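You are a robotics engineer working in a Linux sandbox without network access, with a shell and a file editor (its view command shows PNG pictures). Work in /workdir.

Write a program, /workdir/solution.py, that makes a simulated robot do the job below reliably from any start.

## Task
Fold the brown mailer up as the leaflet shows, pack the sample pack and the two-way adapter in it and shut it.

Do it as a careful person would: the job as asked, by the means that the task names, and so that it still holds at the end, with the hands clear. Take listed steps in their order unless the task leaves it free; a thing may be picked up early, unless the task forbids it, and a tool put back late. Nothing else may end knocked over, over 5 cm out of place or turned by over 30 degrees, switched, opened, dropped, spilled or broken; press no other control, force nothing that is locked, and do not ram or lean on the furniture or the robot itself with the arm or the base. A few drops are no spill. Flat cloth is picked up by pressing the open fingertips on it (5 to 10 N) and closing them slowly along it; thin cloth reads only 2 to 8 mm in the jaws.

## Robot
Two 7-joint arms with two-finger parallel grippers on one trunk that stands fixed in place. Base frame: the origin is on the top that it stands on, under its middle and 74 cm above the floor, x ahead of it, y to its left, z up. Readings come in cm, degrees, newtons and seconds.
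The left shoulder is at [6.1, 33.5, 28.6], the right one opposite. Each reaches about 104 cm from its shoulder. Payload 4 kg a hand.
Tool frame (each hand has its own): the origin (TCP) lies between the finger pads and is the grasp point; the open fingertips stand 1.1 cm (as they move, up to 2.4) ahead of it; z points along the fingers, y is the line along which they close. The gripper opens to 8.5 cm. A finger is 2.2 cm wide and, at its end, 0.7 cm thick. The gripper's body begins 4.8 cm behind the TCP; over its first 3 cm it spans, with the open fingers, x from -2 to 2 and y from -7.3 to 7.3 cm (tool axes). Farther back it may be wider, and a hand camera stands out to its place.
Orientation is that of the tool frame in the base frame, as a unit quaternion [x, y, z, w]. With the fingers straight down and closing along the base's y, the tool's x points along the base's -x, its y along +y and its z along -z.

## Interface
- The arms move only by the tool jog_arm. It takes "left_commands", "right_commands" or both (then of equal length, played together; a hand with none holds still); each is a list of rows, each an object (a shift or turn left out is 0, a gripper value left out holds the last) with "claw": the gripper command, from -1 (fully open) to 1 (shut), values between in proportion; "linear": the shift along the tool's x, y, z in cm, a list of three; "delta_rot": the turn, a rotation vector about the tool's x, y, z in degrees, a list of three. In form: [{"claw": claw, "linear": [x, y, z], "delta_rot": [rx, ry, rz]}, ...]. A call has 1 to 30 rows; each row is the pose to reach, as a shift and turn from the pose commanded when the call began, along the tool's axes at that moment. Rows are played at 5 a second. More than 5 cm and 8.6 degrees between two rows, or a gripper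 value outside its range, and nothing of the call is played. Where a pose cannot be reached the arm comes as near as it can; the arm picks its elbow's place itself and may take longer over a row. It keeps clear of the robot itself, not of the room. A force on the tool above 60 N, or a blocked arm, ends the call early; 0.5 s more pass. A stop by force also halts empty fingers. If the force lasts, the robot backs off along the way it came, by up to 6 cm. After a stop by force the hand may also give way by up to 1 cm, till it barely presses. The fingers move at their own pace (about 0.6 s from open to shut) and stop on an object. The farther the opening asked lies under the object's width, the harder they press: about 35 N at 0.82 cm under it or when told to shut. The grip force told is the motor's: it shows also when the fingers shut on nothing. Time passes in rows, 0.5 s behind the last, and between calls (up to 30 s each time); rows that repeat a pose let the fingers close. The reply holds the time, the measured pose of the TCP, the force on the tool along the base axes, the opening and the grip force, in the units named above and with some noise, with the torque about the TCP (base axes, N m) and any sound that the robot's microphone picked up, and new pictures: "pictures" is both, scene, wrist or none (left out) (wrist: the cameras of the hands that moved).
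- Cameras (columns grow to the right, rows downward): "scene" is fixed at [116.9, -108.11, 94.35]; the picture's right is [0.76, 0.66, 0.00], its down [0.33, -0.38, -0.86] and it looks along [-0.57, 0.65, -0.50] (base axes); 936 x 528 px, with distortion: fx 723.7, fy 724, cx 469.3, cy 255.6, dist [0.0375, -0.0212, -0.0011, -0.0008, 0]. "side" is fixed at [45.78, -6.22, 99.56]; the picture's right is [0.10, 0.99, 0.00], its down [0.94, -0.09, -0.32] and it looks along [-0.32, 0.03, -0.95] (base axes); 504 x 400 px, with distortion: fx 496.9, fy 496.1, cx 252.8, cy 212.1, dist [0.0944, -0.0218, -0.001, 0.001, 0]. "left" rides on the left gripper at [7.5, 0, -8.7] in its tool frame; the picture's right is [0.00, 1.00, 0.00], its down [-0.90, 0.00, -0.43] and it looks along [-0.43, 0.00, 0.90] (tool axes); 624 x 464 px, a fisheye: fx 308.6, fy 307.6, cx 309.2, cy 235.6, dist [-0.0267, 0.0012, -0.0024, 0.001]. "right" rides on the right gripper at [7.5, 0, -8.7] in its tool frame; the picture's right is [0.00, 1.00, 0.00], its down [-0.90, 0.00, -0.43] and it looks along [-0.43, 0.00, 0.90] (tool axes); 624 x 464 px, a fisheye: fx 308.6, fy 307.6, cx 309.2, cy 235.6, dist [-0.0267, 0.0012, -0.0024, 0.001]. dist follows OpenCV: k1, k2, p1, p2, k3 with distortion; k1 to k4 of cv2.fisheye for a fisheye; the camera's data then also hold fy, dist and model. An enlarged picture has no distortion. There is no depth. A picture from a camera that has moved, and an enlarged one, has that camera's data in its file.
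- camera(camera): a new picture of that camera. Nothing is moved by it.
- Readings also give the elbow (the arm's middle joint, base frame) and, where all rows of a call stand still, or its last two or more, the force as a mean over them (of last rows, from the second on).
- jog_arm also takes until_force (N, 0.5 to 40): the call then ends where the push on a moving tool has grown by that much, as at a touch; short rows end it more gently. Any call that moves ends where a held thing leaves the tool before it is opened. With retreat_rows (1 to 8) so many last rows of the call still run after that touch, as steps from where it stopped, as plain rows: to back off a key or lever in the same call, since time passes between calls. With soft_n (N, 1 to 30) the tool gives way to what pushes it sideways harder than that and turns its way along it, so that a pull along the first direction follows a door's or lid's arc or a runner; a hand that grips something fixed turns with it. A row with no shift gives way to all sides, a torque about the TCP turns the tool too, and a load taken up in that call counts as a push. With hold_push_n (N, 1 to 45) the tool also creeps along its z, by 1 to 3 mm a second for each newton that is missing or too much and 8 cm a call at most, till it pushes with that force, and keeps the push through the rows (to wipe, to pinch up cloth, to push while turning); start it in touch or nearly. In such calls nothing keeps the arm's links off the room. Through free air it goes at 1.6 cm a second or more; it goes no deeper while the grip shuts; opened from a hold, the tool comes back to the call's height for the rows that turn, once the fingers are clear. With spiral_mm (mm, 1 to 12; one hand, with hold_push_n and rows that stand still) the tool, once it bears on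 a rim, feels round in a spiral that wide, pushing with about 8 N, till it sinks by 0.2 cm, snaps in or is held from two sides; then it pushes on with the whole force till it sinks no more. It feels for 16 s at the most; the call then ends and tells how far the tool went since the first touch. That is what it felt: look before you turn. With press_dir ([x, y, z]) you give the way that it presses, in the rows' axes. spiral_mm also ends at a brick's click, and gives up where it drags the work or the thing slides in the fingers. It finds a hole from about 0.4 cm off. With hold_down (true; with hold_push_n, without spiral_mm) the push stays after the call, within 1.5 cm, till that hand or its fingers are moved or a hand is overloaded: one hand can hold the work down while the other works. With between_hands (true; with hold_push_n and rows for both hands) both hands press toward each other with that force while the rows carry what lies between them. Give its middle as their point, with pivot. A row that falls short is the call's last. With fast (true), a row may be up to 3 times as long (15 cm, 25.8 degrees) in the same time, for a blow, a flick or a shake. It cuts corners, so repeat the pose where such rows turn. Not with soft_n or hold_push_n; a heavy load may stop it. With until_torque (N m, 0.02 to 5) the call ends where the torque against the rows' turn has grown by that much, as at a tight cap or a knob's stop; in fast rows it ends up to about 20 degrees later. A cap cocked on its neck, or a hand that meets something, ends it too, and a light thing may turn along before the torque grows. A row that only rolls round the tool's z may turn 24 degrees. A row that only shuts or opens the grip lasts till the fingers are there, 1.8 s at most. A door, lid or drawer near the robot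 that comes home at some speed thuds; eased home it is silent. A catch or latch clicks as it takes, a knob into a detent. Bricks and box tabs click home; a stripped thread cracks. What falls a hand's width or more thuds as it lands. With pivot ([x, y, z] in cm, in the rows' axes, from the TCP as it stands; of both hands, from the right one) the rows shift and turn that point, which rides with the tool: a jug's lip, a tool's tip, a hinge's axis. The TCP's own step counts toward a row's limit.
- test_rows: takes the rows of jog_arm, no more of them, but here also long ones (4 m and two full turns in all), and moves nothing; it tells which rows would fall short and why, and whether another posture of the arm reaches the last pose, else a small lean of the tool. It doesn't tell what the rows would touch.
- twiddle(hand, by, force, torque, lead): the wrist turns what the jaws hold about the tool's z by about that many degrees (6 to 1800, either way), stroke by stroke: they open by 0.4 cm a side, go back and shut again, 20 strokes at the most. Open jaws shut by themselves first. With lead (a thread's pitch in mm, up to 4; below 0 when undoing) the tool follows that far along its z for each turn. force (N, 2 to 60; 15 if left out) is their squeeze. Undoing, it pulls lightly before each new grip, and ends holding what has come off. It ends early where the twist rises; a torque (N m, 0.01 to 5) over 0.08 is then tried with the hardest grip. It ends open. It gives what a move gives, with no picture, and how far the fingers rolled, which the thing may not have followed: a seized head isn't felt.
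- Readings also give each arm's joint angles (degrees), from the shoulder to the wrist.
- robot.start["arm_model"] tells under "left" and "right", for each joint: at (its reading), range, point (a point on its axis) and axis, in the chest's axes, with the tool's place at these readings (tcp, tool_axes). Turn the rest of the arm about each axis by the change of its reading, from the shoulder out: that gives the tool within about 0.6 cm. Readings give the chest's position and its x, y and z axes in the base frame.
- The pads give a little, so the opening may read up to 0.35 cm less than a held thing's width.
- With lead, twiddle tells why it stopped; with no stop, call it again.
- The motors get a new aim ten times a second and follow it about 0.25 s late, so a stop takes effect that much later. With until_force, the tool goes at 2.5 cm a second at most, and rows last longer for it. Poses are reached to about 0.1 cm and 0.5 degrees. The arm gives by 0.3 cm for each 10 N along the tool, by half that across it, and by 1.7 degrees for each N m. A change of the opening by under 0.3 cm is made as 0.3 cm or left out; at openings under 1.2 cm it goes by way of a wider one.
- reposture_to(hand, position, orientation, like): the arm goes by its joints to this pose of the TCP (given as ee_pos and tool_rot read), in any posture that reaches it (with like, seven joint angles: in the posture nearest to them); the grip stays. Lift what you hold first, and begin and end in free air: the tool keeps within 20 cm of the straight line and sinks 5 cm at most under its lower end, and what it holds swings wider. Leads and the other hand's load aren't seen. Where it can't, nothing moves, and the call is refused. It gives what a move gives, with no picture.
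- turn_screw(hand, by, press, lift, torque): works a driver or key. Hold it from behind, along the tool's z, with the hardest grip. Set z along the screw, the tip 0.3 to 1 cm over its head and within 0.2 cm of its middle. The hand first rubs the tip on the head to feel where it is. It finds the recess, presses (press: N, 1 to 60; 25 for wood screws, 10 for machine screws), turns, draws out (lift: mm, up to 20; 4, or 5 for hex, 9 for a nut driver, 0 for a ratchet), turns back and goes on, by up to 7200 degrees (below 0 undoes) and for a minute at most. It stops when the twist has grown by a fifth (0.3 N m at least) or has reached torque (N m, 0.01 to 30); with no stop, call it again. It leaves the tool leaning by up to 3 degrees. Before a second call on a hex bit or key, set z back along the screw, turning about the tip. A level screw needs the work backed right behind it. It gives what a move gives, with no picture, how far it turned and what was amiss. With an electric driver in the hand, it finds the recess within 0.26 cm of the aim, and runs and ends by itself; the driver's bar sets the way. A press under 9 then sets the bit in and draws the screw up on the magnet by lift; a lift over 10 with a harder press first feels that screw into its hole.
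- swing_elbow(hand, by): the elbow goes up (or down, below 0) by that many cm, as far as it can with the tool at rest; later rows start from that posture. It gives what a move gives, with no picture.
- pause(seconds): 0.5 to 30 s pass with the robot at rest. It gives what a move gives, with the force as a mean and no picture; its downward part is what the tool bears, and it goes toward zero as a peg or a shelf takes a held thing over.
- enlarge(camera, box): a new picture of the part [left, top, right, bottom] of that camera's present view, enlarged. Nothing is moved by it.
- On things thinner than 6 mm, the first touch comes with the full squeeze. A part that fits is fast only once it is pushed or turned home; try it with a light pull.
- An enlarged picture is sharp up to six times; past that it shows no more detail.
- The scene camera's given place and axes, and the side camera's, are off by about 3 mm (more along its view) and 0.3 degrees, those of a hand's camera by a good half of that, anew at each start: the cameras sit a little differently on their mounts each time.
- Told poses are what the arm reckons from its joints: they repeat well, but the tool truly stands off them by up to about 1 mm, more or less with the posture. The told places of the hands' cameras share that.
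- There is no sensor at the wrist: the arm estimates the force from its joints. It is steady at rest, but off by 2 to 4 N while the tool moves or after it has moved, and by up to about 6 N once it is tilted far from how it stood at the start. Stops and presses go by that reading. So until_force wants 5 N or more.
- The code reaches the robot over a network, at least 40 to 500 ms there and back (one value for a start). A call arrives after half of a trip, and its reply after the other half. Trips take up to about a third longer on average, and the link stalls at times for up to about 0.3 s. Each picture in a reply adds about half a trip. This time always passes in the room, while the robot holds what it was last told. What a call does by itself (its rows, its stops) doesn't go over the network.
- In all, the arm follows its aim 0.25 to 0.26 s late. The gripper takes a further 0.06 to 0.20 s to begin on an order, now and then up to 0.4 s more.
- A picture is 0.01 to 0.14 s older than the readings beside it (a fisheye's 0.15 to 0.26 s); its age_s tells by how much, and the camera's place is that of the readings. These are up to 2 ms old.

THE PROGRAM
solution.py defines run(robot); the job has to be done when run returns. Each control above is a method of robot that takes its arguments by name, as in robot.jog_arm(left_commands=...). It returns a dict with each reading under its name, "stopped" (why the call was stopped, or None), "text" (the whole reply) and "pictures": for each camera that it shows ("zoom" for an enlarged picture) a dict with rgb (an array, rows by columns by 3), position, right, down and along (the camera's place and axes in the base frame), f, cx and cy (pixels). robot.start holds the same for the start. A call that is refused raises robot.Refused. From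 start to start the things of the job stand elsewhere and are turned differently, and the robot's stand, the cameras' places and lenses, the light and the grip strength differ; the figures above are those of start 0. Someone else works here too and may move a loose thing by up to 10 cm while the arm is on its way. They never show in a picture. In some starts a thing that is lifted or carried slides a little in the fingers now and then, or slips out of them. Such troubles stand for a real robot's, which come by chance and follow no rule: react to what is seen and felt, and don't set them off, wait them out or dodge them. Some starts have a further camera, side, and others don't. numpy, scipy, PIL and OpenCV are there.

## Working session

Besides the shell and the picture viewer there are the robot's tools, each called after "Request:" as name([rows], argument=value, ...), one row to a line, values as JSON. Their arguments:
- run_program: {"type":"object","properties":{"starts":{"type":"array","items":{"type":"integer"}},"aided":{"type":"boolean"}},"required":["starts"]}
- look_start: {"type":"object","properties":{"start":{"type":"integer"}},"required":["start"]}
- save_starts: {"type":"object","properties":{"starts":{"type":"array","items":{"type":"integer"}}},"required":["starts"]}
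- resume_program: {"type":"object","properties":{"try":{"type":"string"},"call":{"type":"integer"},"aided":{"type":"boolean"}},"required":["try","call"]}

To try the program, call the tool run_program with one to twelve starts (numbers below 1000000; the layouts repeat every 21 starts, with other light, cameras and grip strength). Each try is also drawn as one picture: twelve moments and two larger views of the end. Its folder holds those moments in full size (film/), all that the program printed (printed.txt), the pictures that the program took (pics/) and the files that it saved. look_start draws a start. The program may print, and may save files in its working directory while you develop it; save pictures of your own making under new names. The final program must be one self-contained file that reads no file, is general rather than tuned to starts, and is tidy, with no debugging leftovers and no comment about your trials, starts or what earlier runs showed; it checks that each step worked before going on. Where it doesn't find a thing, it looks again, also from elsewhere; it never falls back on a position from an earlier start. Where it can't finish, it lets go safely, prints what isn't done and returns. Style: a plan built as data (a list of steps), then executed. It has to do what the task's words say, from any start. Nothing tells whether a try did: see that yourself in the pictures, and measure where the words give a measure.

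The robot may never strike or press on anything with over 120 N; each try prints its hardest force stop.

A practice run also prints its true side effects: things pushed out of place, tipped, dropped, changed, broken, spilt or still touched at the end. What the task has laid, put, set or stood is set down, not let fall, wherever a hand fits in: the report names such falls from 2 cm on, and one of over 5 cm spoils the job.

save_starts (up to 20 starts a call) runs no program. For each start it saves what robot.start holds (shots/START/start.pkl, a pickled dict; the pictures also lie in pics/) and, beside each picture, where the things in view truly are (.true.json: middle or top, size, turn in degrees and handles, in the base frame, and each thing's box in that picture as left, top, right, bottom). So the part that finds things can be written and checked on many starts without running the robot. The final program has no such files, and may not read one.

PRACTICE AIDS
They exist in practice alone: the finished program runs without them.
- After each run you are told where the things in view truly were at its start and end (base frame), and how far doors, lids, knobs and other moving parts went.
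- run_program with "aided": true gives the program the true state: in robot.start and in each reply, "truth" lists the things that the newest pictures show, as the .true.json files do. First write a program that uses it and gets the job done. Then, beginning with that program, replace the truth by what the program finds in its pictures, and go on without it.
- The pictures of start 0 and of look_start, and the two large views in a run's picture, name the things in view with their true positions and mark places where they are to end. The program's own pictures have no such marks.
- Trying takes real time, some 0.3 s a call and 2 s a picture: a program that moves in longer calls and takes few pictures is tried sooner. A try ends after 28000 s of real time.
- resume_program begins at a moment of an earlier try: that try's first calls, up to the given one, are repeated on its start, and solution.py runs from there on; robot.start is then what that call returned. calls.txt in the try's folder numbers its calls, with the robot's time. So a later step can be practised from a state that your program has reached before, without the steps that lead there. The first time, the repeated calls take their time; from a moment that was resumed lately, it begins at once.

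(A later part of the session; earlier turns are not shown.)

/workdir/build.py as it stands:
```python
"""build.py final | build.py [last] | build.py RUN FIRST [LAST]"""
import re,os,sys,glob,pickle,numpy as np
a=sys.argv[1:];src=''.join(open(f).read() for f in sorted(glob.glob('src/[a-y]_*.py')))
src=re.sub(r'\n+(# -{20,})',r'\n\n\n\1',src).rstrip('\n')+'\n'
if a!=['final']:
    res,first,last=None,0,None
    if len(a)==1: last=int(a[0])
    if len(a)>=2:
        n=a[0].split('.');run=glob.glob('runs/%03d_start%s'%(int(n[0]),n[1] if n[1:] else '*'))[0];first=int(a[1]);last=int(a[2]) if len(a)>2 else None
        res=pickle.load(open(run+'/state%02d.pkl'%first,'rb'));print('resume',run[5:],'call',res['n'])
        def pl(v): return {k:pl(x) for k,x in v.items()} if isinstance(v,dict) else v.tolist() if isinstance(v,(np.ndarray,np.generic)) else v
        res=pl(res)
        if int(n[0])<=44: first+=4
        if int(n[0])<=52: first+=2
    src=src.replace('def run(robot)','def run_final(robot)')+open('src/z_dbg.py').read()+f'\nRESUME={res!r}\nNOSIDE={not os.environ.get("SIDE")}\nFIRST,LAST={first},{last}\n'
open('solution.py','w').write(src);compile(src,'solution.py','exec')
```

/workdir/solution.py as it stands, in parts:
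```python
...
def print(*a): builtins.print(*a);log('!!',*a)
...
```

```bash
cd /workdir; python3 build.py final; awk 'length>120' solution.py; python3 - <<'EOF'
import ast,re
s=open('/workdir/solution.py').read();t=ast.parse(s)
names=[n.name for n in ast.walk(t) if isinstance(n,(ast.FunctionDef,ast.ClassDef))]+[x.id for n in t.body if isinstance(n,ast.Assign) for tt in n.targets for x in ast.walk(tt) if isinstance(x,ast.Name)]
print([n for n in set(names) if len(re.findall(r'\b%s\b'%n,s))<2])
EOF
python3 -m pyflakes solution.py 2>&1 | head; wc solution.py; cp solution.py final_080.py; cp -r src src_080
```

```text
['run', '__getitem__']
python3.13: No module named pyflakes
 2179 12161 97134 solution.py
```

Request:
run_program(starts=[4002,4008,4017,4005,4009,4013,4011,4012,4003,4014,4018,4020])

```text
start 4002: the program ran to its end; ended at 884 s after 576 calls; force stops 0; side effects: none; picture: runs/080_start4002/film.png
truly, at the start (base frame, cm): brown mailer middle [9.7, 15.8, 0.2], turned -98.0 degrees; sample pack middle [23.1, 41.3, 1.0], turned 149.0 degrees; brown mailer inside top [10.1, 15.7, 0.3], turned -98.0 degrees; two-way adapter middle [19.3, -28.5, 1.0], turned 157.0 degrees; leaflet middle [51.9, 10.2, 13.3], turned -92.0 degrees; fuse carton middle [58.0, 56.0, 4.5], turned -87.0 degrees; brown mailer tuck flap middle [35.9, 12.1, 0.2], turned to -0.0 degrees (shut 90.0, open 0.0); marker pen middle [47.0, 50.0, 0.9], turned -78.0 degrees; brown mailer right lid wing middle [26.1, 2.8, 0.2], turned to 0.0 degrees (shut 90.0, open 0.0); fuse carton middle [58.5, 48.5, 4.5], turned -92.0 degrees; brown mailer lid middle [27.5, 13.3, 0.2], turned to -0.0 degrees (shut 90.0, open 0.0); fuse carton middle [58.0, 41.0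, 4.5], turned -85.0 degrees; brown mailer right back ear middle [16.9, 3.0, 0.2], turned to 0.0 degrees (shut 90.0, open 0.0); brown mailer back wall middle [18.7, 14.5, 0.2], turned to -0.0 degrees (shut 90.0, open 0.0); brown mailer left lid wing middle [29.0, 23.7, 0.2], turned to 0.0 degrees (shut 90.0, open 0.0); grip carton middle [58.5, -20.0, 4.5], turned -94.0 degrees
truly, at the end (base frame, cm): brown mailer middle [21.2, 0.1, 0.2], turned 89.0 degrees; sample pack middle [21.0, 3.2, 1.3], turned 178.0 degrees; two-way adapter middle [20.0, -3.5, 1.3], turned -179.0 degrees; brown mailer right wall top middle [21.3, 9.1, 6.4], turned to 93.2 degrees (shut 90.0, open 0.0); brown mailer left wall top middle [21.0, -8.9, 6.4], turned to 93.7 degrees (shut 90.0, open 0.0); brown mailer right front ear middle [24.6, 9.1, 3.2], turned to 89.5 degrees (shut 90.0, open 0.0); brown mailer right lid wing middle [21.1, 8.4, 4.1], turned to 89.0 degrees (shut 90.0, open 0.0); brown mailer left front ear middle [24.3, -8.9, 3.2], turned to 89.5 degrees (shut 90.0, open 0.0); brown mailer left lid wing middle [20.9, -8.2, 4.1], turned to 87.9 degrees (shut 90.0, open 0.0); brown mailer right outer wall middle [21.3, 9.5, 3.3], turned to 89.6 degrees (shut 90.0, open 0.0); brown mailer left outer wall middle [21.0, -9.2, 3.3], turned to 89.6 degrees (shut 90.0, open 0.0); brown mailer right inner wall middle [21.3, 8.8, 3.3], turned to 86.1 degrees (shut 90.0, open 0.0); brown mailer left inner wall middle [21.0, -8.6, 3.3], turned to 86.7 degrees (shut 90.0, open 0.0); brown mailer left back ear middle [17.7, -8.8, 3.2], turned to 89.5 degrees (shut 90.0, open 0.0); brown mailer lid middle [20.9, 0.1, 6.4], turned to 91.2 degrees (shut 90.0, open 0.0); brown mailer tuck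 flap middle [26.7, 0.0, 3.5], turned to 88.3 degrees (shut 90.0, open 0.0)
truly, parts that move: brown mailer tuck flap turns from 90 (shut) to 0 (open) degrees: -0 at the start, -0 to 114.1 on the way, 88.3 at the end; brown mailer right lid wing turns from 90 (shut) to 0 (open) degrees: 0 at the start, -0.8 to 96.7 on the way, 89 at the end; brown mailer lid turns from 90 (shut) to 0 (open) degrees: -0 at the start, -3.1 to 91.2 on the way, 91.2 at the end; brown mailer right back ear turns from 90 (shut) to 0 (open) degrees: 0 at the start, -0.1 to 145 on the way, 89.5 at the end; brown mailer back wall turns from 90 (shut) to 0 (open) degrees: -0 at the start, -0.2 to 91.3 on the way, 89.5 at the end; brown mailer left lid wing turns from 90 (shut) to 0 (open) degrees: 0 at the start, 0 to 99.1 on the way, 87.9 at the end; brown mailer left back ear turns from 90 (shut) to 0 (open) degrees: 0 at the start, 0 to 144.6 on the way, 89.5 at the end; brown mailer left outer wall turns from 90 (shut) to 0 (open) degrees: -0 at the start, -0 to 90.4 on the way, 89.6 at the end
Trouble with 'lay the adapter out of the way': stopped in row 1 (right hand): the held thing left the tool; the commanded pose is now the measured one.
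Trouble with 'fold the second front ear in': the front ear is not folded in.
The mailer is folded, packed and shut.

start 4008: the program ran to its end; ended at 738 s after 577 calls; force stops 0; side effects: none; picture: runs/080_start4008/film.png
truly, at the start (base frame, cm): brown mailer middle [13.9, 12.7, 0.2], turned 106.0 degrees; sample pack middle [9.3, -15.4, 1.0], turned 31.0 degrees; brown mailer inside top [13.5, 12.6, 0.3], turned 106.0 degrees; two-way adapter middle [-0.8, 46.9, 1.0], turned -67.0 degrees; brown mailer left front ear middle [25.7, 3.9, 0.2], turned to -0.0 degrees (shut 90.0, open 0.0); brown mailer front wall middle [22.6, 15.1, 0.2], turned to 0.0 degrees (shut 90.0, open 0.0); brown mailer left outer wall middle [17.3, 0.7, 0.2], turned to -0.0 degrees (shut 90.0, open 0.0); brown mailer left wall top middle [18.2, -2.7, 0.2], turned to 0.0 degrees (shut 90.0, open 0.0); brown mailer left inner wall middle [19.2, -6.0, 0.2], turned to 0.0 degrees (shut 90.0, open 0.0); brown mailer right front ear middle [19.4, 26.3, 0.2], turned to -0.0 degrees (shut 90.0, open 0.0); brown mailer left back ear middle [8.5, -0.9, 0.2], turned to 0.0 degrees (shut 90.0, open 0.0)
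truly, at the end (base frame, cm): brown mailer middle [20.6, 0.3, 0.2], turned 90.0 degrees; sample pack middle [20.9, -2.8, 1.3], turned 1.0 degrees; brown mailer inside top [20.2, 0.3, 0.3], turned 90.0 degrees; two-way adapter middle [20.3, 3.9, 1.3], turned 178.0 degrees; brown mailer left wall top middle [20.6, -8.8, 6.4], turned to 93.1 degrees (shut 90.0, open 0.0); brown mailer right wall top middle [20.7, 9.3, 6.4], turned to 93.7 degrees (shut 90.0, open 0.0); brown mailer left front ear middle [23.8, -8.8, 3.2], turned to 89.5 degrees (shut 90.0, open 0.0); brown mailer right lid wing middle [20.5, 8.5, 4.1], turned to 88.0 degrees (shut 90.0, open 0.0); brown mailer left lid wing middle [20.4, -8.0, 4.1], turned to 89.0 degrees (shut 90.0, open 0.0); brown mailer left outer wall middle [20.5, -9.1, 3.3], turned to 89.6 degrees (shut 90.0, open 0.0); brown mailer right outer wall middle [20.7, 9.6, 3.3], turned to 89.6 degrees (shut 90.0, open 0.0); brown mailer right inner wall middle [20.7, 8.9, 3.3], turned to 86.6 degrees (shut 90.0, open 0.0); brown mailer left inner wall middle [20.6, -8.4, 3.3], turned to 86.2 degrees (shut 90.0, open 0.0); brown mailer right back ear middle [17.4, 9.3, 3.2], turned to 89.5 degrees (shut 90.0, open 0.0); brown mailer left back ear middle [17.3, -8.7, 3.2], turned to 89.5 degrees (shut 90.0, open 0.0); brown mailer lid middle [20.4, 0.3, 6.4], turned to 91.1 degrees (shut 90.0, open 0.0)
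truly, parts that move: brown mailer left front ear turns from 90 (shut) to 0 (open) degrees: -0 at the start, -44.9 to 148.6 on the way, 89.5 at the end; brown mailer front wall turns from 90 (shut) to 0 (open) degrees: 0 at the start, 0 to 151.1 on the way, 89.8 at the end; brown mailer left outer wall turns from 90 (shut) to 0 (open) degrees: -0 at the start, -0 to 90.4 on the way, 89.6 at the end; brown mailer left wall top turns from 90 (shut) to 0 (open) degrees: 0 at the start, 0 to 98.7 on the way, 93.1 at the end; brown mailer left inner wall turns from 90 (shut) to 0 (open) degrees: 0 at the start, 0 to 111.7 on the way, 86.2 at the end; brown mailer right front ear turns from 90 (shut) to 0 (open) degrees: -0 at the start, -44.9 to 148.2 on the way, 89.5 at the end; brown mailer left back ear turns from 90 (shut) to 0 (open) degrees: 0 at the start, 0 to 146.9 on the way, 89.5 at the end; brown mailer right outer wall turns from 90 (shut) to 0 (open) degrees: -0 at the start, -0 to 90.4 on the way, 89.6 at the end
The mailer is folded, packed and shut.

start 4017: the program ran to its end; ended at 912 s after 534 calls; force stops 0; side effects: none; picture: runs/080_start4017/film.png
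truly, at the start (base frame, cm): brown mailer middle [15.5, 6.4, 0.2], turned 88.0 degrees; sample pack middle [1.2, -20.9, 1.0], turned -21.0 degrees; brown mailer inside top [15.1, 6.4, 0.3], turned 88.0 degrees; two-way adapter middle [22.2, 32.4, 1.0], turned -163.0 degrees; brown mailer front wall middle [24.5, 6.0, 0.2], turned to 0.0 degrees (shut 90.0, open 0.0); brown mailer left front ear middle [23.9, -5.6, 0.2], turned to -0.0 degrees (shut 90.0, open 0.0); brown mailer right front ear middle [24.8, 17.6, 0.2], turned to -0.0 degrees (shut 90.0, open 0.0); brown mailer left outer wall middle [15.0, -6.1, 0.2], turned to -0.0 degrees (shut 90.0, open 0.0); brown mailer left wall top middle [14.8, -9.6, 0.2], turned to 0.0 degrees (shut 90.0, open 0.0); brown mailer left inner wall middle [14.7, -13.0, 0.2], turned to 0.0 degrees (shut 90.0, open 0.0); brown mailer right outer wall middle [16.0, 18.9, 0.2], turned to -0.0 degrees (shut 90.0, open 0.0); brown mailer right wall top middle [16.1, 22.3, 0.2], turned to 0.0 degrees (shut 90.0, open 0.0); brown mailer back wall middle [6.4, 6.7, 0.2], turned to -0.0 degrees (shut 90.0, open 0.0); brown mailer right inner wall middle [16.2, 25.8, 0.2], turned to 0.0 degrees (shut 90.0, open 0.0); brown mailer left back ear middle [6.1, -4.9, 0.2], turned to 0.0 degrees (shut 90.0, open 0.0)
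truly, at the end (base frame, cm): brown mailer middle [25.3, 0.0, 0.2], turned 90.0 degrees; sample pack middle [25.5, -3.1, 1.3], turned -179.0 degrees; brown mailer inside top [24.9, 0.0, 0.3], turned 90.0 degrees; two-way adapter middle [25.1, 3.8, 1.3], turned 177.0 degrees; brown mailer right wall top middle [25.2, 9.0, 6.4], turned to 93.3 degrees (shut 90.0, open 0.0); brown mailer left wall top middle [25.4, -9.0, 6.4], turned to 93.8 degrees (shut 90.0, open 0.0); brown mailer right front ear middle [28.5, 9.0, 3.2], turned to 89.5 degrees (shut 90.0, open 0.0); brown mailer left front ear middle [28.7, -9.0, 3.2], turned to 89.5 degrees (shut 90.0, open 0.0); brown mailer right lid wing middle [25.1, 8.2, 4.0], turned to 89.0 degrees (shut 90.0, open 0.0); brown mailer left lid wing middle [25.2, -8.3, 4.0], turned to 88.0 degrees (shut 90.0, open 0.0); brown mailer right outer wall middle [25.2, 9.3, 3.3], turned to 89.6 degrees (shut 90.0, open 0.0); brown mailer left outer wall middle [25.4, -9.4, 3.3], turned to 89.6 degrees (shut 90.0, open 0.0); brown mailer right inner wall middle [25.2, 8.6, 3.3], turned to 86.0 degrees (shut 90.0, open 0.0); brown mailer left inner wall middle [25.4, -8.7, 3.3], turned to 86.6 degrees (shut 90.0, open 0.0); brown mailer right back ear middle [22.0, 9.0, 3.2], turned to 89.5 degrees (shut 90.0, open 0.0); brown mailer left back ear middle [22.1, -9.1, 3.2], turned to 89.5 degrees (shut 90.0, open 0.0)
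truly, parts that move: brown mailer front wall turns from 90 (shut) to 0 (open) degrees: 0 at the start, 0 to 155.1 on the way, 89.7 at the end; brown mailer left front ear turns from 90 (shut) to 0 (open) degrees: -0 at the start, -58.8 to 147.8 on the way, 89.5 at the end; brown mailer right front ear turns from 90 (shut) to 0 (open) degrees: -0 at the start, -58.8 to 149.3 on the way, 89.5 at the end; brown mailer left outer wall turns from 90 (shut) to 0 (open) degrees: -0 at the start, -0 to 90.4 on the way, 89.6 at the end; brown mailer left wall top turns from 90 (shut) to 0 (open) degrees: 0 at the start, 0 to 98.3 on the way, 93.8 at the end; brown mailer left inner wall turns from 90 (shut) to 0 (open) degrees: 0 at the start, 0 to 109.8 on the way, 86.6 at the end; brown mailer right outer wall turns from 90 (shut) to 0 (open) degrees: -0 at the start, -0 to 90.4 on the way, 89.6 at the end; brown mailer right wall top turns from 90 (shut) to 0 (open) degrees: 0 at the start, 0 to 98.5 on the way, 93.3 at the end
Trouble with 'pack the adapter': the adapter has moved.
The mailer is folded, packed and shut.

start 4005: the program ran to its end; ended at 873 s after 552 calls; force stops 0; side effects: none; picture: runs/080_start4005/film.png
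truly, at the start (base frame, cm): brown mailer middle [16.7, -12.4, 0.2], turned 65.0 degrees; sample pack middle [20.9, -39.9, 1.0], turned 133.0 degrees; brown mailer inside top [16.4, -12.3, 0.3], turned 65.0 degrees; two-way adapter middle [0.3, 23.7, 1.0], turned 88.0 degrees; brown mailer right front ear middle [29.7, -5.6, 0.2], turned to -0.0 degrees (shut 90.0, open 0.0); brown mailer front wall middle [24.9, -16.2, 0.2], turned to 0.0 degrees (shut 90.0, open 0.0); brown mailer right inner wall middle [24.9, 5.2, 0.2], turned to 0.0 degrees (shut 90.0, open 0.0); brown mailer right wall top middle [23.4, 2.1, 0.2], turned to 0.0 degrees (shut 90.0, open 0.0); brown mailer right outer wall middle [22.0, -1.1, 0.2], turned to -0.0 degrees (shut 90.0, open 0.0)
truly, at the end (base frame, cm): brown mailer middle [25.4, 0.1, 0.2], turned 90.0 degrees; sample pack middle [25.5, -3.0, 1.3], turned -178.0 degrees; brown mailer inside top [25.0, 0.1, 0.3], turned 90.0 degrees; two-way adapter middle [24.9, 3.8, 1.3], turned 180.0 degrees; brown mailer left wall top middle [25.4, -8.9, 6.4], turned to 93.1 degrees (shut 90.0, open 0.0); brown mailer right wall top middle [25.4, 9.2, 6.4], turned to 93.7 degrees (shut 90.0, open 0.0); brown mailer left front ear middle [28.7, -8.9, 3.2], turned to 89.5 degrees (shut 90.0, open 0.0); brown mailer right front ear middle [28.7, 9.1, 3.2], turned to 89.5 degrees (shut 90.0, open 0.0); brown mailer left lid wing middle [25.2, -8.1, 4.0], turned to 89.0 degrees (shut 90.0, open 0.0); brown mailer right lid wing middle [25.2, 8.4, 4.0], turned to 87.9 degrees (shut 90.0, open 0.0); brown mailer left outer wall middle [25.4, -9.2, 3.3], turned to 89.6 degrees (shut 90.0, open 0.0); brown mailer right outer wall middle [25.4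, 9.5, 3.3], turned to 89.6 degrees (shut 90.0, open 0.0); brown mailer left inner wall middle [25.4, -8.5, 3.3], turned to 86.2 degrees (shut 90.0, open 0.0); brown mailer right inner wall middle [25.4, 8.8, 3.3], turned to 86.7 degrees (shut 90.0, open 0.0); brown mailer left back ear middle [22.1, -8.9, 3.2], turned to 89.5 degrees (shut 90.0, open 0.0); brown mailer right back ear middle [22.1, 9.2, 3.2], turned to 89.5 degrees (shut 90.0, open 0.0)
truly, parts that move: brown mailer right front ear turns from 90 (shut) to 0 (open) degrees: -0 at the start, -27.9 to 147.1 on the way, 89.5 at the end; brown mailer front wall turns from 90 (shut) to 0 (open) degrees: 0 at the start, 0 to 147 on the way, 89.5 at the end; brown mailer right inner wall turns from 90 (shut) to 0 (open) degrees: 0 at the start, 0 to 112.7 on the way, 86.7 at the end; brown mailer right wall top turns from 90 (shut) to 0 (open) degrees: 0 at the start, 0 to 95.9 on the way, 93.7 at the end; brown mailer right outer wall turns from 90 (shut) to 0 (open) degrees: -0 at the start, -0 to 90.4 on the way, 89.6 at the end; brown mailer left front ear turns from 90 (shut) to 0 (open) degrees: -0 at the start, -27.9 to 152.4 on the way, 89.5 at the end; brown mailer right back ear turns from 90 (shut) to 0 (open) degrees: 0 at the start, 0 to 145.4 on the way, 89.5 at the end; brown mailer left outer wall turns from 90 (shut) to 0 (open) degrees: -0 at the start, -0 to 90.4 on the way, 89.6 at the end
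Trouble with 'pack the sample pack': stopped in row 5 (right hand): the held thing left the tool; the commanded pose is now the measured one.
The mailer is folded, packed and shut.

start 4009: the program ran to its end; ended at 601 s after 510 calls; force stops 0; side effects: none; picture: runs/080_start4009/film.png
truly, at the start (base frame, cm): brown mailer middle [21.0, 13.6, 0.2], turned 124.0 degrees; sample pack middle [21.2, -22.7, 1.0], turned -155.0 degrees; brown mailer inside top [20.7, 13.3, 0.3], turned 124.0 degrees; two-way adapter middle [31.3, 32.3, 1.0], turned 101.0 degrees; brown mailer left inner wall middle [31.8, -2.6, 0.2], turned to 0.0 degrees (shut 90.0, open 0.0); brown mailer left wall top middle [29.9, 0.3, 0.2], turned to 0.0 degrees (shut 90.0, open 0.0); brown mailer left front ear middle [34.9, 8.9, 0.2], turned to -0.0 degrees (shut 90.0, open 0.0); brown mailer left outer wall middle [28.0, 3.2, 0.2], turned to -0.0 degrees (shut 90.0, open 0.0); brown mailer left back ear middle [20.1, -1.0, 0.2], turned to 0.0 degrees (shut 90.0, open 0.0); brown mailer front wall middle [28.5, 18.6, 0.2], turned to 0.0 degrees (shut 90.0, open 0.0); brown mailer back wall middle [13.5, 8.5, 0.2], turned to -0.0 degrees (shut 90.0, open 0.0); brown mailer left lid wing middle [11.9, -5.2, 0.2], turned to 0.0 degrees (shut 90.0, open 0.0); brown mailer lid middle [6.1, 3.6, 0.2], turned to -0.0 degrees (shut 90.0, open 0.0); brown mailer right front ear middle [22.0, 28.2, 0.2], turned to -0.0 degrees (shut 90.0, open 0.0); brown mailer right outer wall middle [14.1, 24.0, 0.2], turned to -0.0 degrees (shut 90.0, open 0.0); brown mailer right back ear middle [7.1, 18.3, 0.2], turned to 0.0 degrees (shut 90.0, open 0.0)
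truly, at the end (base frame, cm): brown mailer middle [29.1, 0.0, 0.2], turned 90.0 degrees; sample pack middle [29.5, -3.2, 1.3], turned -179.0 degrees; brown mailer inside top [28.7, 0.0, 0.3], turned 90.0 degrees; two-way adapter middle [28.5, 3.5, 1.3], turned 179.0 degrees; brown mailer left wall top middle [29.2, -9.1, 6.4], turned to 93.5 degrees (shut 90.0, open 0.0); brown mailer right wall top middle [29.1, 9.0, 6.4], turned to 93.1 degrees (shut 90.0, open 0.0); brown mailer left front ear middle [32.5, -9.0, 3.2], turned to 89.5 degrees (shut 90.0, open 0.0); brown mailer right front ear middle [32.4, 9.0, 3.2], turned to 89.5 degrees (shut 90.0, open 0.0); brown mailer left lid wing middle [29.0, -8.3, 4.1], turned to 87.9 degrees (shut 90.0, open 0.0); brown mailer right lid wing middle [29.0, 8.2, 4.1], turned to 89.0 degrees (shut 90.0, open 0.0); brown mailer left outer wall middle [29.2, -9.4, 3.3], turned to 89.6 degrees (shut 90.0, open 0.0); brown mailer right outer wall middle [29.1, 9.3, 3.3], turned to 89.6 degrees (shut 90.0, open 0.0); brown mailer left inner wall middle [29.2, -8.7, 3.3], turned to 86.9 degrees (shut 90.0, open 0.0); brown mailer right inner wall middle [29.1, 8.6, 3.3], turned to 86.2 degrees (shut 90.0, open 0.0); brown mailer left back ear middle [25.9, -9.1, 3.2], turned to 89.5 degrees (shut 90.0, open 0.0); brown mailer right back ear middle [25.8, 9.0, 3.2], turned to 89.5 degrees (shut 90.0, open 0.0)
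truly, parts that move: brown mailer left inner wall turns from 90 (shut) to 0 (open) degrees: 0 at the start, 0 to 114 on the way, 86.9 at the end; brown mailer left wall top turns from 90 (shut) to 0 (open) degrees: 0 at the start, 0 to 94.9 on the way, 93.5 at the end; brown mailer left front ear turns from 90 (shut) to 0 (open) degrees: -0 at the start, -33.6 to 145.7 on the way, 89.5 at the end; brown mailer left outer wall turns from 90 (shut) to 0 (open) degrees: -0 at the start, -0 to 90.5 on the way, 89.6 at the end; brown mailer left back ear turns from 90 (shut) to 0 (open) degrees: 0 at the start, 0 to 146.2 on the way, 89.5 at the end; brown mailer front wall turns from 90 (shut) to 0 (open) degrees: 0 at the start, 0 to 148.4 on the way, 89.7 at the end; brown mailer back wall turns from 90 (shut) to 0 (open) degrees: -0 at the start, -0 to 91.3 on the way, 89.5 at the end; brown mailer left lid wing turns from 90 (shut) to 0 (open) degrees: 0 at the start, 0 to 97.8 on the way, 87.9 at the end
The mailer is folded, packed and shut.

start 4013: the program ran to its end; ended at 571 s after 476 calls; force stops 0; side effects: none; picture: runs/080_start4013/film.png
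truly, at the start (base frame, cm): brown mailer middle [24.1, 10.7, 0.2], turned 93.0 degrees; sample pack middle [25.6, -25.3, 1.0], turned 106.0 degrees; brown mailer inside top [23.7, 10.6, 0.3], turned 93.0 degrees; two-way adapter middle [27.2, 41.7, 1.0], turned 15.0 degrees; brown mailer left front ear middle [33.7, -0.4, 0.2], turned to -0.0 degrees (shut 90.0, open 0.0); brown mailer front wall middle [33.1, 11.2, 0.2], turned to 0.0 degrees (shut 90.0, open 0.0); brown mailer left wall top middle [25.1, -5.3, 0.2], turned to 0.0 degrees (shut 90.0, open 0.0); brown mailer left inner wall middle [25.3, -8.7, 0.2], turned to 0.0 degrees (shut 90.0, open 0.0); brown mailer left outer wall middle [24.9, -1.8, 0.2], turned to -0.0 degrees (shut 90.0, open 0.0); brown mailer left back ear middle [15.9, -1.5, 0.2], turned to 0.0 degrees (shut 90.0, open 0.0); brown mailer right front ear middle [32.3, 22.8, 0.2], turned to -0.0 degrees (shut 90.0, open 0.0); brown mailer back wall middle [15.1, 10.1, 0.2], turned to -0.0 degrees (shut 90.0, open 0.0); brown mailer right outer wall middle [23.4, 23.1, 0.2], turned to -0.0 degrees (shut 90.0, open 0.0)
truly, at the end (base frame, cm): brown mailer middle [29.1, 0.0, 0.2], turned 90.0 degrees; sample pack middle [29.3, -3.1, 1.3], turned 2.0 degrees; brown mailer inside top [28.7, 0.0, 0.3], turned 90.0 degrees; two-way adapter middle [30.4, 3.6, 1.3], turned 0.0 degrees; brown mailer right wall top middle [29.0, 9.0, 6.4], turned to 93.1 degrees (shut 90.0, open 0.0); brown mailer left wall top middle [29.1, -9.1, 6.4], turned to 93.8 degrees (shut 90.0, open 0.0); brown mailer right front ear middle [32.3, 9.0, 3.2], turned to 89.5 degrees (shut 90.0, open 0.0); brown mailer left front ear middle [32.4, -9.0, 3.2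], turned to 89.5 degrees (shut 90.0, open 0.0); brown mailer right lid wing middle [28.8, 8.2, 4.0], turned to 89.0 degrees (shut 90.0, open 0.0); brown mailer left lid wing middle [29.0, -8.3, 4.0], turned to 88.1 degrees (shut 90.0, open 0.0); brown mailer right outer wall middle [29.0, 9.3, 3.3], turned to 89.6 degrees (shut 90.0, open 0.0); brown mailer left outer wall middle [29.1, -9.4, 3.3], turned to 89.6 degrees (shut 90.0, open 0.0); brown mailer right inner wall middle [29.0, 8.6, 3.3], turned to 86.3 degrees (shut 90.0, open 0.0); brown mailer left inner wall middle [29.1, -8.7, 3.3], turned to 86.5 degrees (shut 90.0, open 0.0); brown mailer right back ear middle [25.7, 8.9, 3.2], turned to 89.5 degrees (shut 90.0, open 0.0); brown mailer left back ear middle [25.8, -9.1, 3.2], turned to 89.5 degrees (shut 90.0, open 0.0)
truly, parts that move: brown mailer left front ear turns from 90 (shut) to 0 (open) degrees: -0 at the start, -59.7 to 148.9 on the way, 89.5 at the end; brown mailer front wall turns from 90 (shut) to 0 (open) degrees: 0 at the start, 0 to 155.4 on the way, 89.7 at the end; brown mailer left wall top turns from 90 (shut) to 0 (open) degrees: 0 at the start, 0 to 98.2 on the way, 93.8 at the end; brown mailer left inner wall turns from 90 (shut) to 0 (open) degrees: 0 at the start, 0 to 112.4 on the way, 86.5 at the end; brown mailer left outer wall turns from 90 (shut) to 0 (open) degrees: -0 at the start, -0 to 90.4 on the way, 89.6 at the end; brown mailer left back ear turns from 90 (shut) to 0 (open) degrees: 0 at the start, 0 to 146.7 on the way, 89.5 at the end; brown mailer right front ear turns from 90 (shut) to 0 (open) degrees: -0 at the start, -59.7 to 148.6 on the way, 89.5 at the end; brown mailer back wall turns from 90 (shut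) to 0 (open) degrees: -0 at the start, -0 to 91.3 on the way, 89.9 at the end
The mailer is folded, packed and shut.

start 4011: the program ran to its end; ended at 559 s after 477 calls; force stops 0; side effects: none; picture: runs/080_start4011/film.png
truly, at the start (base frame, cm): brown mailer middle [19.3, -5.1, 0.2], turned 114.0 degrees; sample pack middle [17.2, -33.7, 1.0], turned 30.0 degrees; brown mailer inside top [18.9, -5.2, 0.3], turned 114.0 degrees; two-way adapter middle [22.1, 26.2, 1.0], turned -167.0 degrees; brown mailer front wall middle [27.6, -1.5, 0.2], turned to 0.0 degrees (shut 90.0, open 0.0); brown mailer left front ear middle [32.1, -12.1, 0.2], turned to -0.0 degrees (shut 90.0, open 0.0); brown mailer right front ear middle [22.8, 9.1, 0.2], turned to -0.0 degrees (shut 90.0, open 0.0); brown mailer left outer wall middle [24.3, -16.5, 0.2], turned to -0.0 degrees (shut 90.0, open 0.0); brown mailer left wall top middle [25.7, -19.7, 0.2], turned to 0.0 degrees (shut 90.0, open 0.0); brown mailer right outer wall middle [14.3, 6.4, 0.2], turned to -0.0 degrees (shut 90.0, open 0.0); brown mailer left inner wall middle [27.1, -22.9, 0.2], turned to 0.0 degrees (shut 90.0, open 0.0); brown mailer right wall top middle [12.9, 9.6, 0.2], turned to 0.0 degrees (shut 90.0, open 0.0); brown mailer right inner wall middle [11.5, 12.7, 0.2], turned to 0.0 degrees (shut 90.0, open 0.0)
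truly, at the end (base frame, cm): brown mailer middle [29.2, 0.1, 0.2], turned 90.0 degrees; sample pack middle [29.5, -3.1, 1.3], turned 3.0 degrees; brown mailer inside top [28.8, 0.1, 0.3], turned 90.0 degrees; two-way adapter middle [28.0, 3.9, 1.3], turned 179.0 degrees; brown mailer left wall top middle [29.3, -8.9, 6.4], turned to 93.6 degrees (shut 90.0, open 0.0); brown mailer right wall top middle [29.2, 9.1, 6.4], turned to 93.0 degrees (shut 90.0, open 0.0); brown mailer left front ear middle [32.6, -8.9, 3.2], turned to 89.5 degrees (shut 90.0, open 0.0); brown mailer right front ear middle [32.5, 9.1, 3.2], turned to 89.5 degrees (shut 90.0, open 0.0); brown mailer left lid wing middle [29.1, -8.2, 4.0], turned to 87.9 degrees (shut 90.0, open 0.0); brown mailer right lid wing middle [29.0, 8.3, 4.0], turned to 89.0 degrees (shut 90.0, open 0.0); brown mailer left outer wall middle [29.3, -9.3, 3.3], turned to 89.6 degrees (shut 90.0, open 0.0); brown mailer right outer wall middle [29.2, 9.4, 3.3], turned to 89.6 degrees (shut 90.0, open 0.0); brown mailer left inner wall middle [29.3, -8.6, 3.3], turned to 86.8 degrees (shut 90.0, open 0.0); brown mailer right inner wall middle [29.2, 8.7, 3.3], turned to 86.4 degrees (shut 90.0, open 0.0); brown mailer left back ear middle [26.0, -9.0, 3.2], turned to 89.5 degrees (shut 90.0, open 0.0); brown mailer right back ear middle [25.9, 9.1, 3.2], turned to 89.5 degrees (shut 90.0, open 0.0)
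truly, parts that move: brown mailer front wall turns from 90 (shut) to 0 (open) degrees: 0 at the start, 0 to 153 on the way, 89.2 at the end; brown mailer left front ear turns from 90 (shut) to 0 (open) degrees: -0 at the start, -51.4 to 148.5 on the way, 89.5 at the end; brown mailer right front ear turns from 90 (shut) to 0 (open) degrees: -0 at the start, -51.4 to 147 on the way, 89.5 at the end; brown mailer left outer wall turns from 90 (shut) to 0 (open) degrees: -0 at the start, -0 to 90.5 on the way, 89.6 at the end; brown mailer left wall top turns from 90 (shut) to 0 (open) degrees: 0 at the start, 0 to 98.1 on the way, 93.6 at the end; brown mailer right outer wall turns from 90 (shut) to 0 (open) degrees: -0 at the start, -0 to 90.4 on the way, 89.6 at the end; brown mailer left inner wall turns from 90 (shut) to 0 (open) degrees: 0 at the start, 0 to 111.4 on the way, 86.8 at the end; brown mailer right wall top turns from 90 (shut) to 0 (open) degrees: 0 at the start, 0 to 98.4 on the way, 93 at the end
The mailer is folded, packed and shut.

start 4012: the program ran to its end; ended at 655 s after 508 calls; force stops 0; side effects: none; picture: runs/080_start4012/film.png
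truly, at the start (base frame, cm): brown mailer middle [23.4, 5.0, 0.2], turned 103.0 degrees; sample pack middle [2.4, -20.2, 1.0], turned -86.0 degrees; brown mailer inside top [23.0, 4.9, 0.3], turned 103.0 degrees; two-way adapter middle [16.7, 35.3, 1.0], turned 62.0 degrees; brown mailer left front ear middle [34.8, -4.3, 0.2], turned to -0.0 degrees (shut 90.0, open 0.0); brown mailer front wall middle [32.2, 7.0, 0.2], turned to 0.0 degrees (shut 90.0, open 0.0); brown mailer left outer wall middle [26.3, -7.2, 0.2], turned to -0.0 degrees (shut 90.0, open 0.0); brown mailer left wall top middle [27.1, -10.6, 0.2], turned to 0.0 degrees (shut 90.0, open 0.0); brown mailer left inner wall middle [27.9, -13.9, 0.2], turned to 0.0 degrees (shut 90.0, open 0.0); brown mailer right front ear middle [29.5, 18.3, 0.2], turned to -0.0 degrees (shut 90.0, open 0.0); brown mailer left back ear middle [17.4, -8.4, 0.2], turned to 0.0 degrees (shut 90.0, open 0.0); brown mailer back wall middle [14.6, 2.9, 0.2], turned to -0.0 degrees (shut 90.0, open 0.0); brown mailer right outer wall middle [20.6, 17.1, 0.2], turned to -0.0 degrees (shut 90.0, open 0.0); brown mailer right wall top middle [19.8, 20.5, 0.2], turned to 0.0 degrees (shut 90.0, open 0.0); brown mailer right back ear middle [12.1, 14.2, 0.2], turned to 0.0 degrees (shut 90.0, open 0.0); brown mailer right inner wall middle [19.0, 23.8, 0.2], turned to 0.0 degrees (shut 90.0, open 0.0)
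truly, at the end (base frame, cm): brown mailer middle [28.8, -0.1, 0.2], turned 91.0 degrees; sample pack middle [29.1, -3.3, 1.3], turned 2.0 degrees; brown mailer inside top [28.4, -0.1, 0.3], turned 91.0 degrees; two-way adapter middle [29.4, 3.4, 1.3], turned -1.0 degrees; brown mailer right wall top middle [28.7, 8.9, 6.4], turned to 93.1 degrees (shut 90.0, open 0.0); brown mailer left wall top middle [29.0, -9.1, 6.4], turned to 93.8 degrees (shut 90.0, open 0.0); brown mailer right front ear middle [31.9, 9.0, 3.2], turned to 89.5 degrees (shut 90.0, open 0.0); brown mailer left front ear middle [32.3, -9.1, 3.2], turned to 89.5 degrees (shut 90.0, open 0.0); brown mailer right lid wing middle [28.5, 8.1, 4.1], turned to 89.0 degrees (shut 90.0, open 0.0); brown mailer left lid wing middle [28.8, -8.4, 4.1], turned to 88.1 degrees (shut 90.0, open 0.0); brown mailer right outer wall middle [28.6, 9.2, 3.3], turned to 89.6 degrees (shut 90.0, open 0.0); brown mailer left outer wall middle [29.0, -9.5, 3.3], turned to 89.6 degrees (shut 90.0, open 0.0); brown mailer right inner wall middle [28.7, 8.5, 3.3], turned to 86.2 degrees (shut 90.0, open 0.0); brown mailer left inner wall middle [29.0, -8.8, 3.3], turned to 86.4 degrees (shut 90.0, open 0.0); brown mailer right back ear middle [25.4, 8.8, 3.2], turned to 89.5 degrees (shut 90.0, open 0.0); brown mailer left back ear middle [25.7, -9.2, 3.2], turned to 89.5 degrees (shut 90.0, open 0.0)
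truly, parts that move: brown mailer left front ear turns from 90 (shut) to 0 (open) degrees: -0 at the start, -55.1 to 148.1 on the way, 89.5 at the end; brown mailer front wall turns from 90 (shut) to 0 (open) degrees: 0 at the start, 0 to 154.1 on the way, 89.8 at the end; brown mailer left outer wall turns from 90 (shut) to 0 (open) degrees: -0 at the start, -0 to 90.4 on the way, 89.6 at the end; brown mailer left wall top turns from 90 (shut) to 0 (open) degrees: 0 at the start, 0 to 98.3 on the way, 93.8 at the end; brown mailer left inner wall turns from 90 (shut) to 0 (open) degrees: 0 at the start, 0 to 102.6 on the way, 86.4 at the end; brown mailer right front ear turns from 90 (shut) to 0 (open) degrees: -0 at the start, -55.1 to 150.4 on the way, 89.5 at the end; brown mailer left back ear turns from 90 (shut) to 0 (open) degrees: 0 at the start, 0 to 147.4 on the way, 89.5 at the end; brown mailer back wall turns from 90 (shut) to 0 (open) degrees: -0 at the start, -0 to 91.3 on the way, 89.6 at the end
The mailer is folded, packed and shut.

start 4003: the program ran to its end; ended at 637 s after 537 calls; force stops 0; side effects: none; picture: runs/080_start4003/film.png
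truly, at the start (base frame, cm): brown mailer middle [23.5, -3.8, 0.2], turned 87.0 degrees; sample pack middle [0.7, -21.6, 1.0], turned -39.0 degrees; brown mailer inside top [23.1, -3.8, 0.3], turned 87.0 degrees; two-way adapter middle [13.0, 21.1, 1.0], turned 81.0 degrees; brown mailer left front ear middle [31.8, -15.9, 0.2], turned to -0.0 degrees (shut 90.0, open 0.0); brown mailer left inner wall middle [22.5, -23.2, 0.2], turned to 0.0 degrees (shut 90.0, open 0.0); brown mailer right front ear middle [32.9, 7.3, 0.2], turned to -0.0 degrees (shut 90.0, open 0.0); brown mailer left wall top middle [22.7, -19.8, 0.2], turned to 0.0 degrees (shut 90.0, open 0.0); brown mailer left outer wall middle [22.8, -16.3, 0.2], turned to -0.0 degrees (shut 90.0, open 0.0); brown mailer front wall middle [32.5, -4.3, 0.2], turned to 0.0 degrees (shut 90.0, open 0.0); brown mailer right wall top middle [24.3, 12.2, 0.2], turned to 0.0 degrees (shut 90.0, open 0.0); brown mailer right outer wall middle [24.1, 8.7, 0.2], turned to -0.0 degrees (shut 90.0, open 0.0); brown mailer right inner wall middle [24.4, 15.6, 0.2], turned to 0.0 degrees (shut 90.0, open 0.0); brown mailer left back ear middle [14.0, -15.0, 0.2], turned to 0.0 degrees (shut 90.0, open 0.0)
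truly, at the end (base frame, cm): brown mailer middle [29.2, 0.0, 0.2], turned 89.0 degrees; sample pack middle [29.4, -3.0, 1.3], turned 0.0 degrees; brown mailer inside top [28.8, 0.0, 0.3], turned 89.0 degrees; two-way adapter middle [28.8, 3.5, 1.3], turned 177.0 degrees; brown mailer right wall top middle [29.3, 9.0, 6.4], turned to 93.1 degrees (shut 90.0, open 0.0); brown mailer left wall top middle [29.1, -9.0, 6.4], turned to 93.8 degrees (shut 90.0, open 0.0); brown mailer right front ear middle [32.6, 9.0, 3.2], turned to 89.5 degrees (shut 90.0, open 0.0); brown mailer left front ear middle [32.4, -9.0, 3.2], turned to 89.5 degrees (shut 90.0, open 0.0); brown mailer right lid wing middle [29.1, 8.3, 4.0], turned to 89.0 degrees (shut 90.0, open 0.0); brown mailer left lid wing middle [28.9, -8.3, 4.0], turned to 88.0 degrees (shut 90.0, open 0.0); brown mailer right outer wall middle [29.3, 9.4, 3.3], turned to 89.6 degrees (shut 90.0, open 0.0); brown mailer left outer wall middle [29.1, -9.3, 3.3], turned to 89.6 degrees (shut 90.0, open 0.0); brown mailer right inner wall middle [29.3, 8.7, 3.3], turned to 86.2 degrees (shut 90.0, open 0.0); brown mailer left inner wall middle [29.1, -8.7, 3.3], turned to 86.6 degrees (shut 90.0, open 0.0); brown mailer right back ear middle [26.0, 9.1, 3.2], turned to 89.5 degrees (shut 90.0, open 0.0); brown mailer left back ear middle [25.8, -8.9, 3.2], turned to 89.5 degrees (shut 90.0, open 0.0)
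truly, parts that move: brown mailer left front ear turns from 90 (shut) to 0 (open) degrees: -0 at the start, -56.4 to 146.8 on the way, 89.5 at the end; brown mailer left inner wall turns from 90 (shut) to 0 (open) degrees: 0 at the start, 0 to 109.6 on the way, 86.6 at the end; brown mailer right front ear turns from 90 (shut) to 0 (open) degrees: -0 at the start, -56.4 to 148.2 on the way, 89.5 at the end; brown mailer left wall top turns from 90 (shut) to 0 (open) degrees: 0 at the start, 0 to 94.8 on the way, 93.8 at the end; brown mailer left outer wall turns from 90 (shut) to 0 (open) degrees: -0 at the start, -0 to 90.4 on the way, 89.6 at the end; brown mailer front wall turns from 90 (shut) to 0 (open) degrees: 0 at the start, 0 to 154.5 on the way, 89.8 at the end; brown mailer right wall top turns from 90 (shut) to 0 (open) degrees: 0 at the start, 0 to 98.2 on the way, 93.1 at the end; brown mailer right outer wall turns from 90 (shut) to 0 (open) degrees: -0 at the start, -0 to 90.4 on the way, 89.6 at the end
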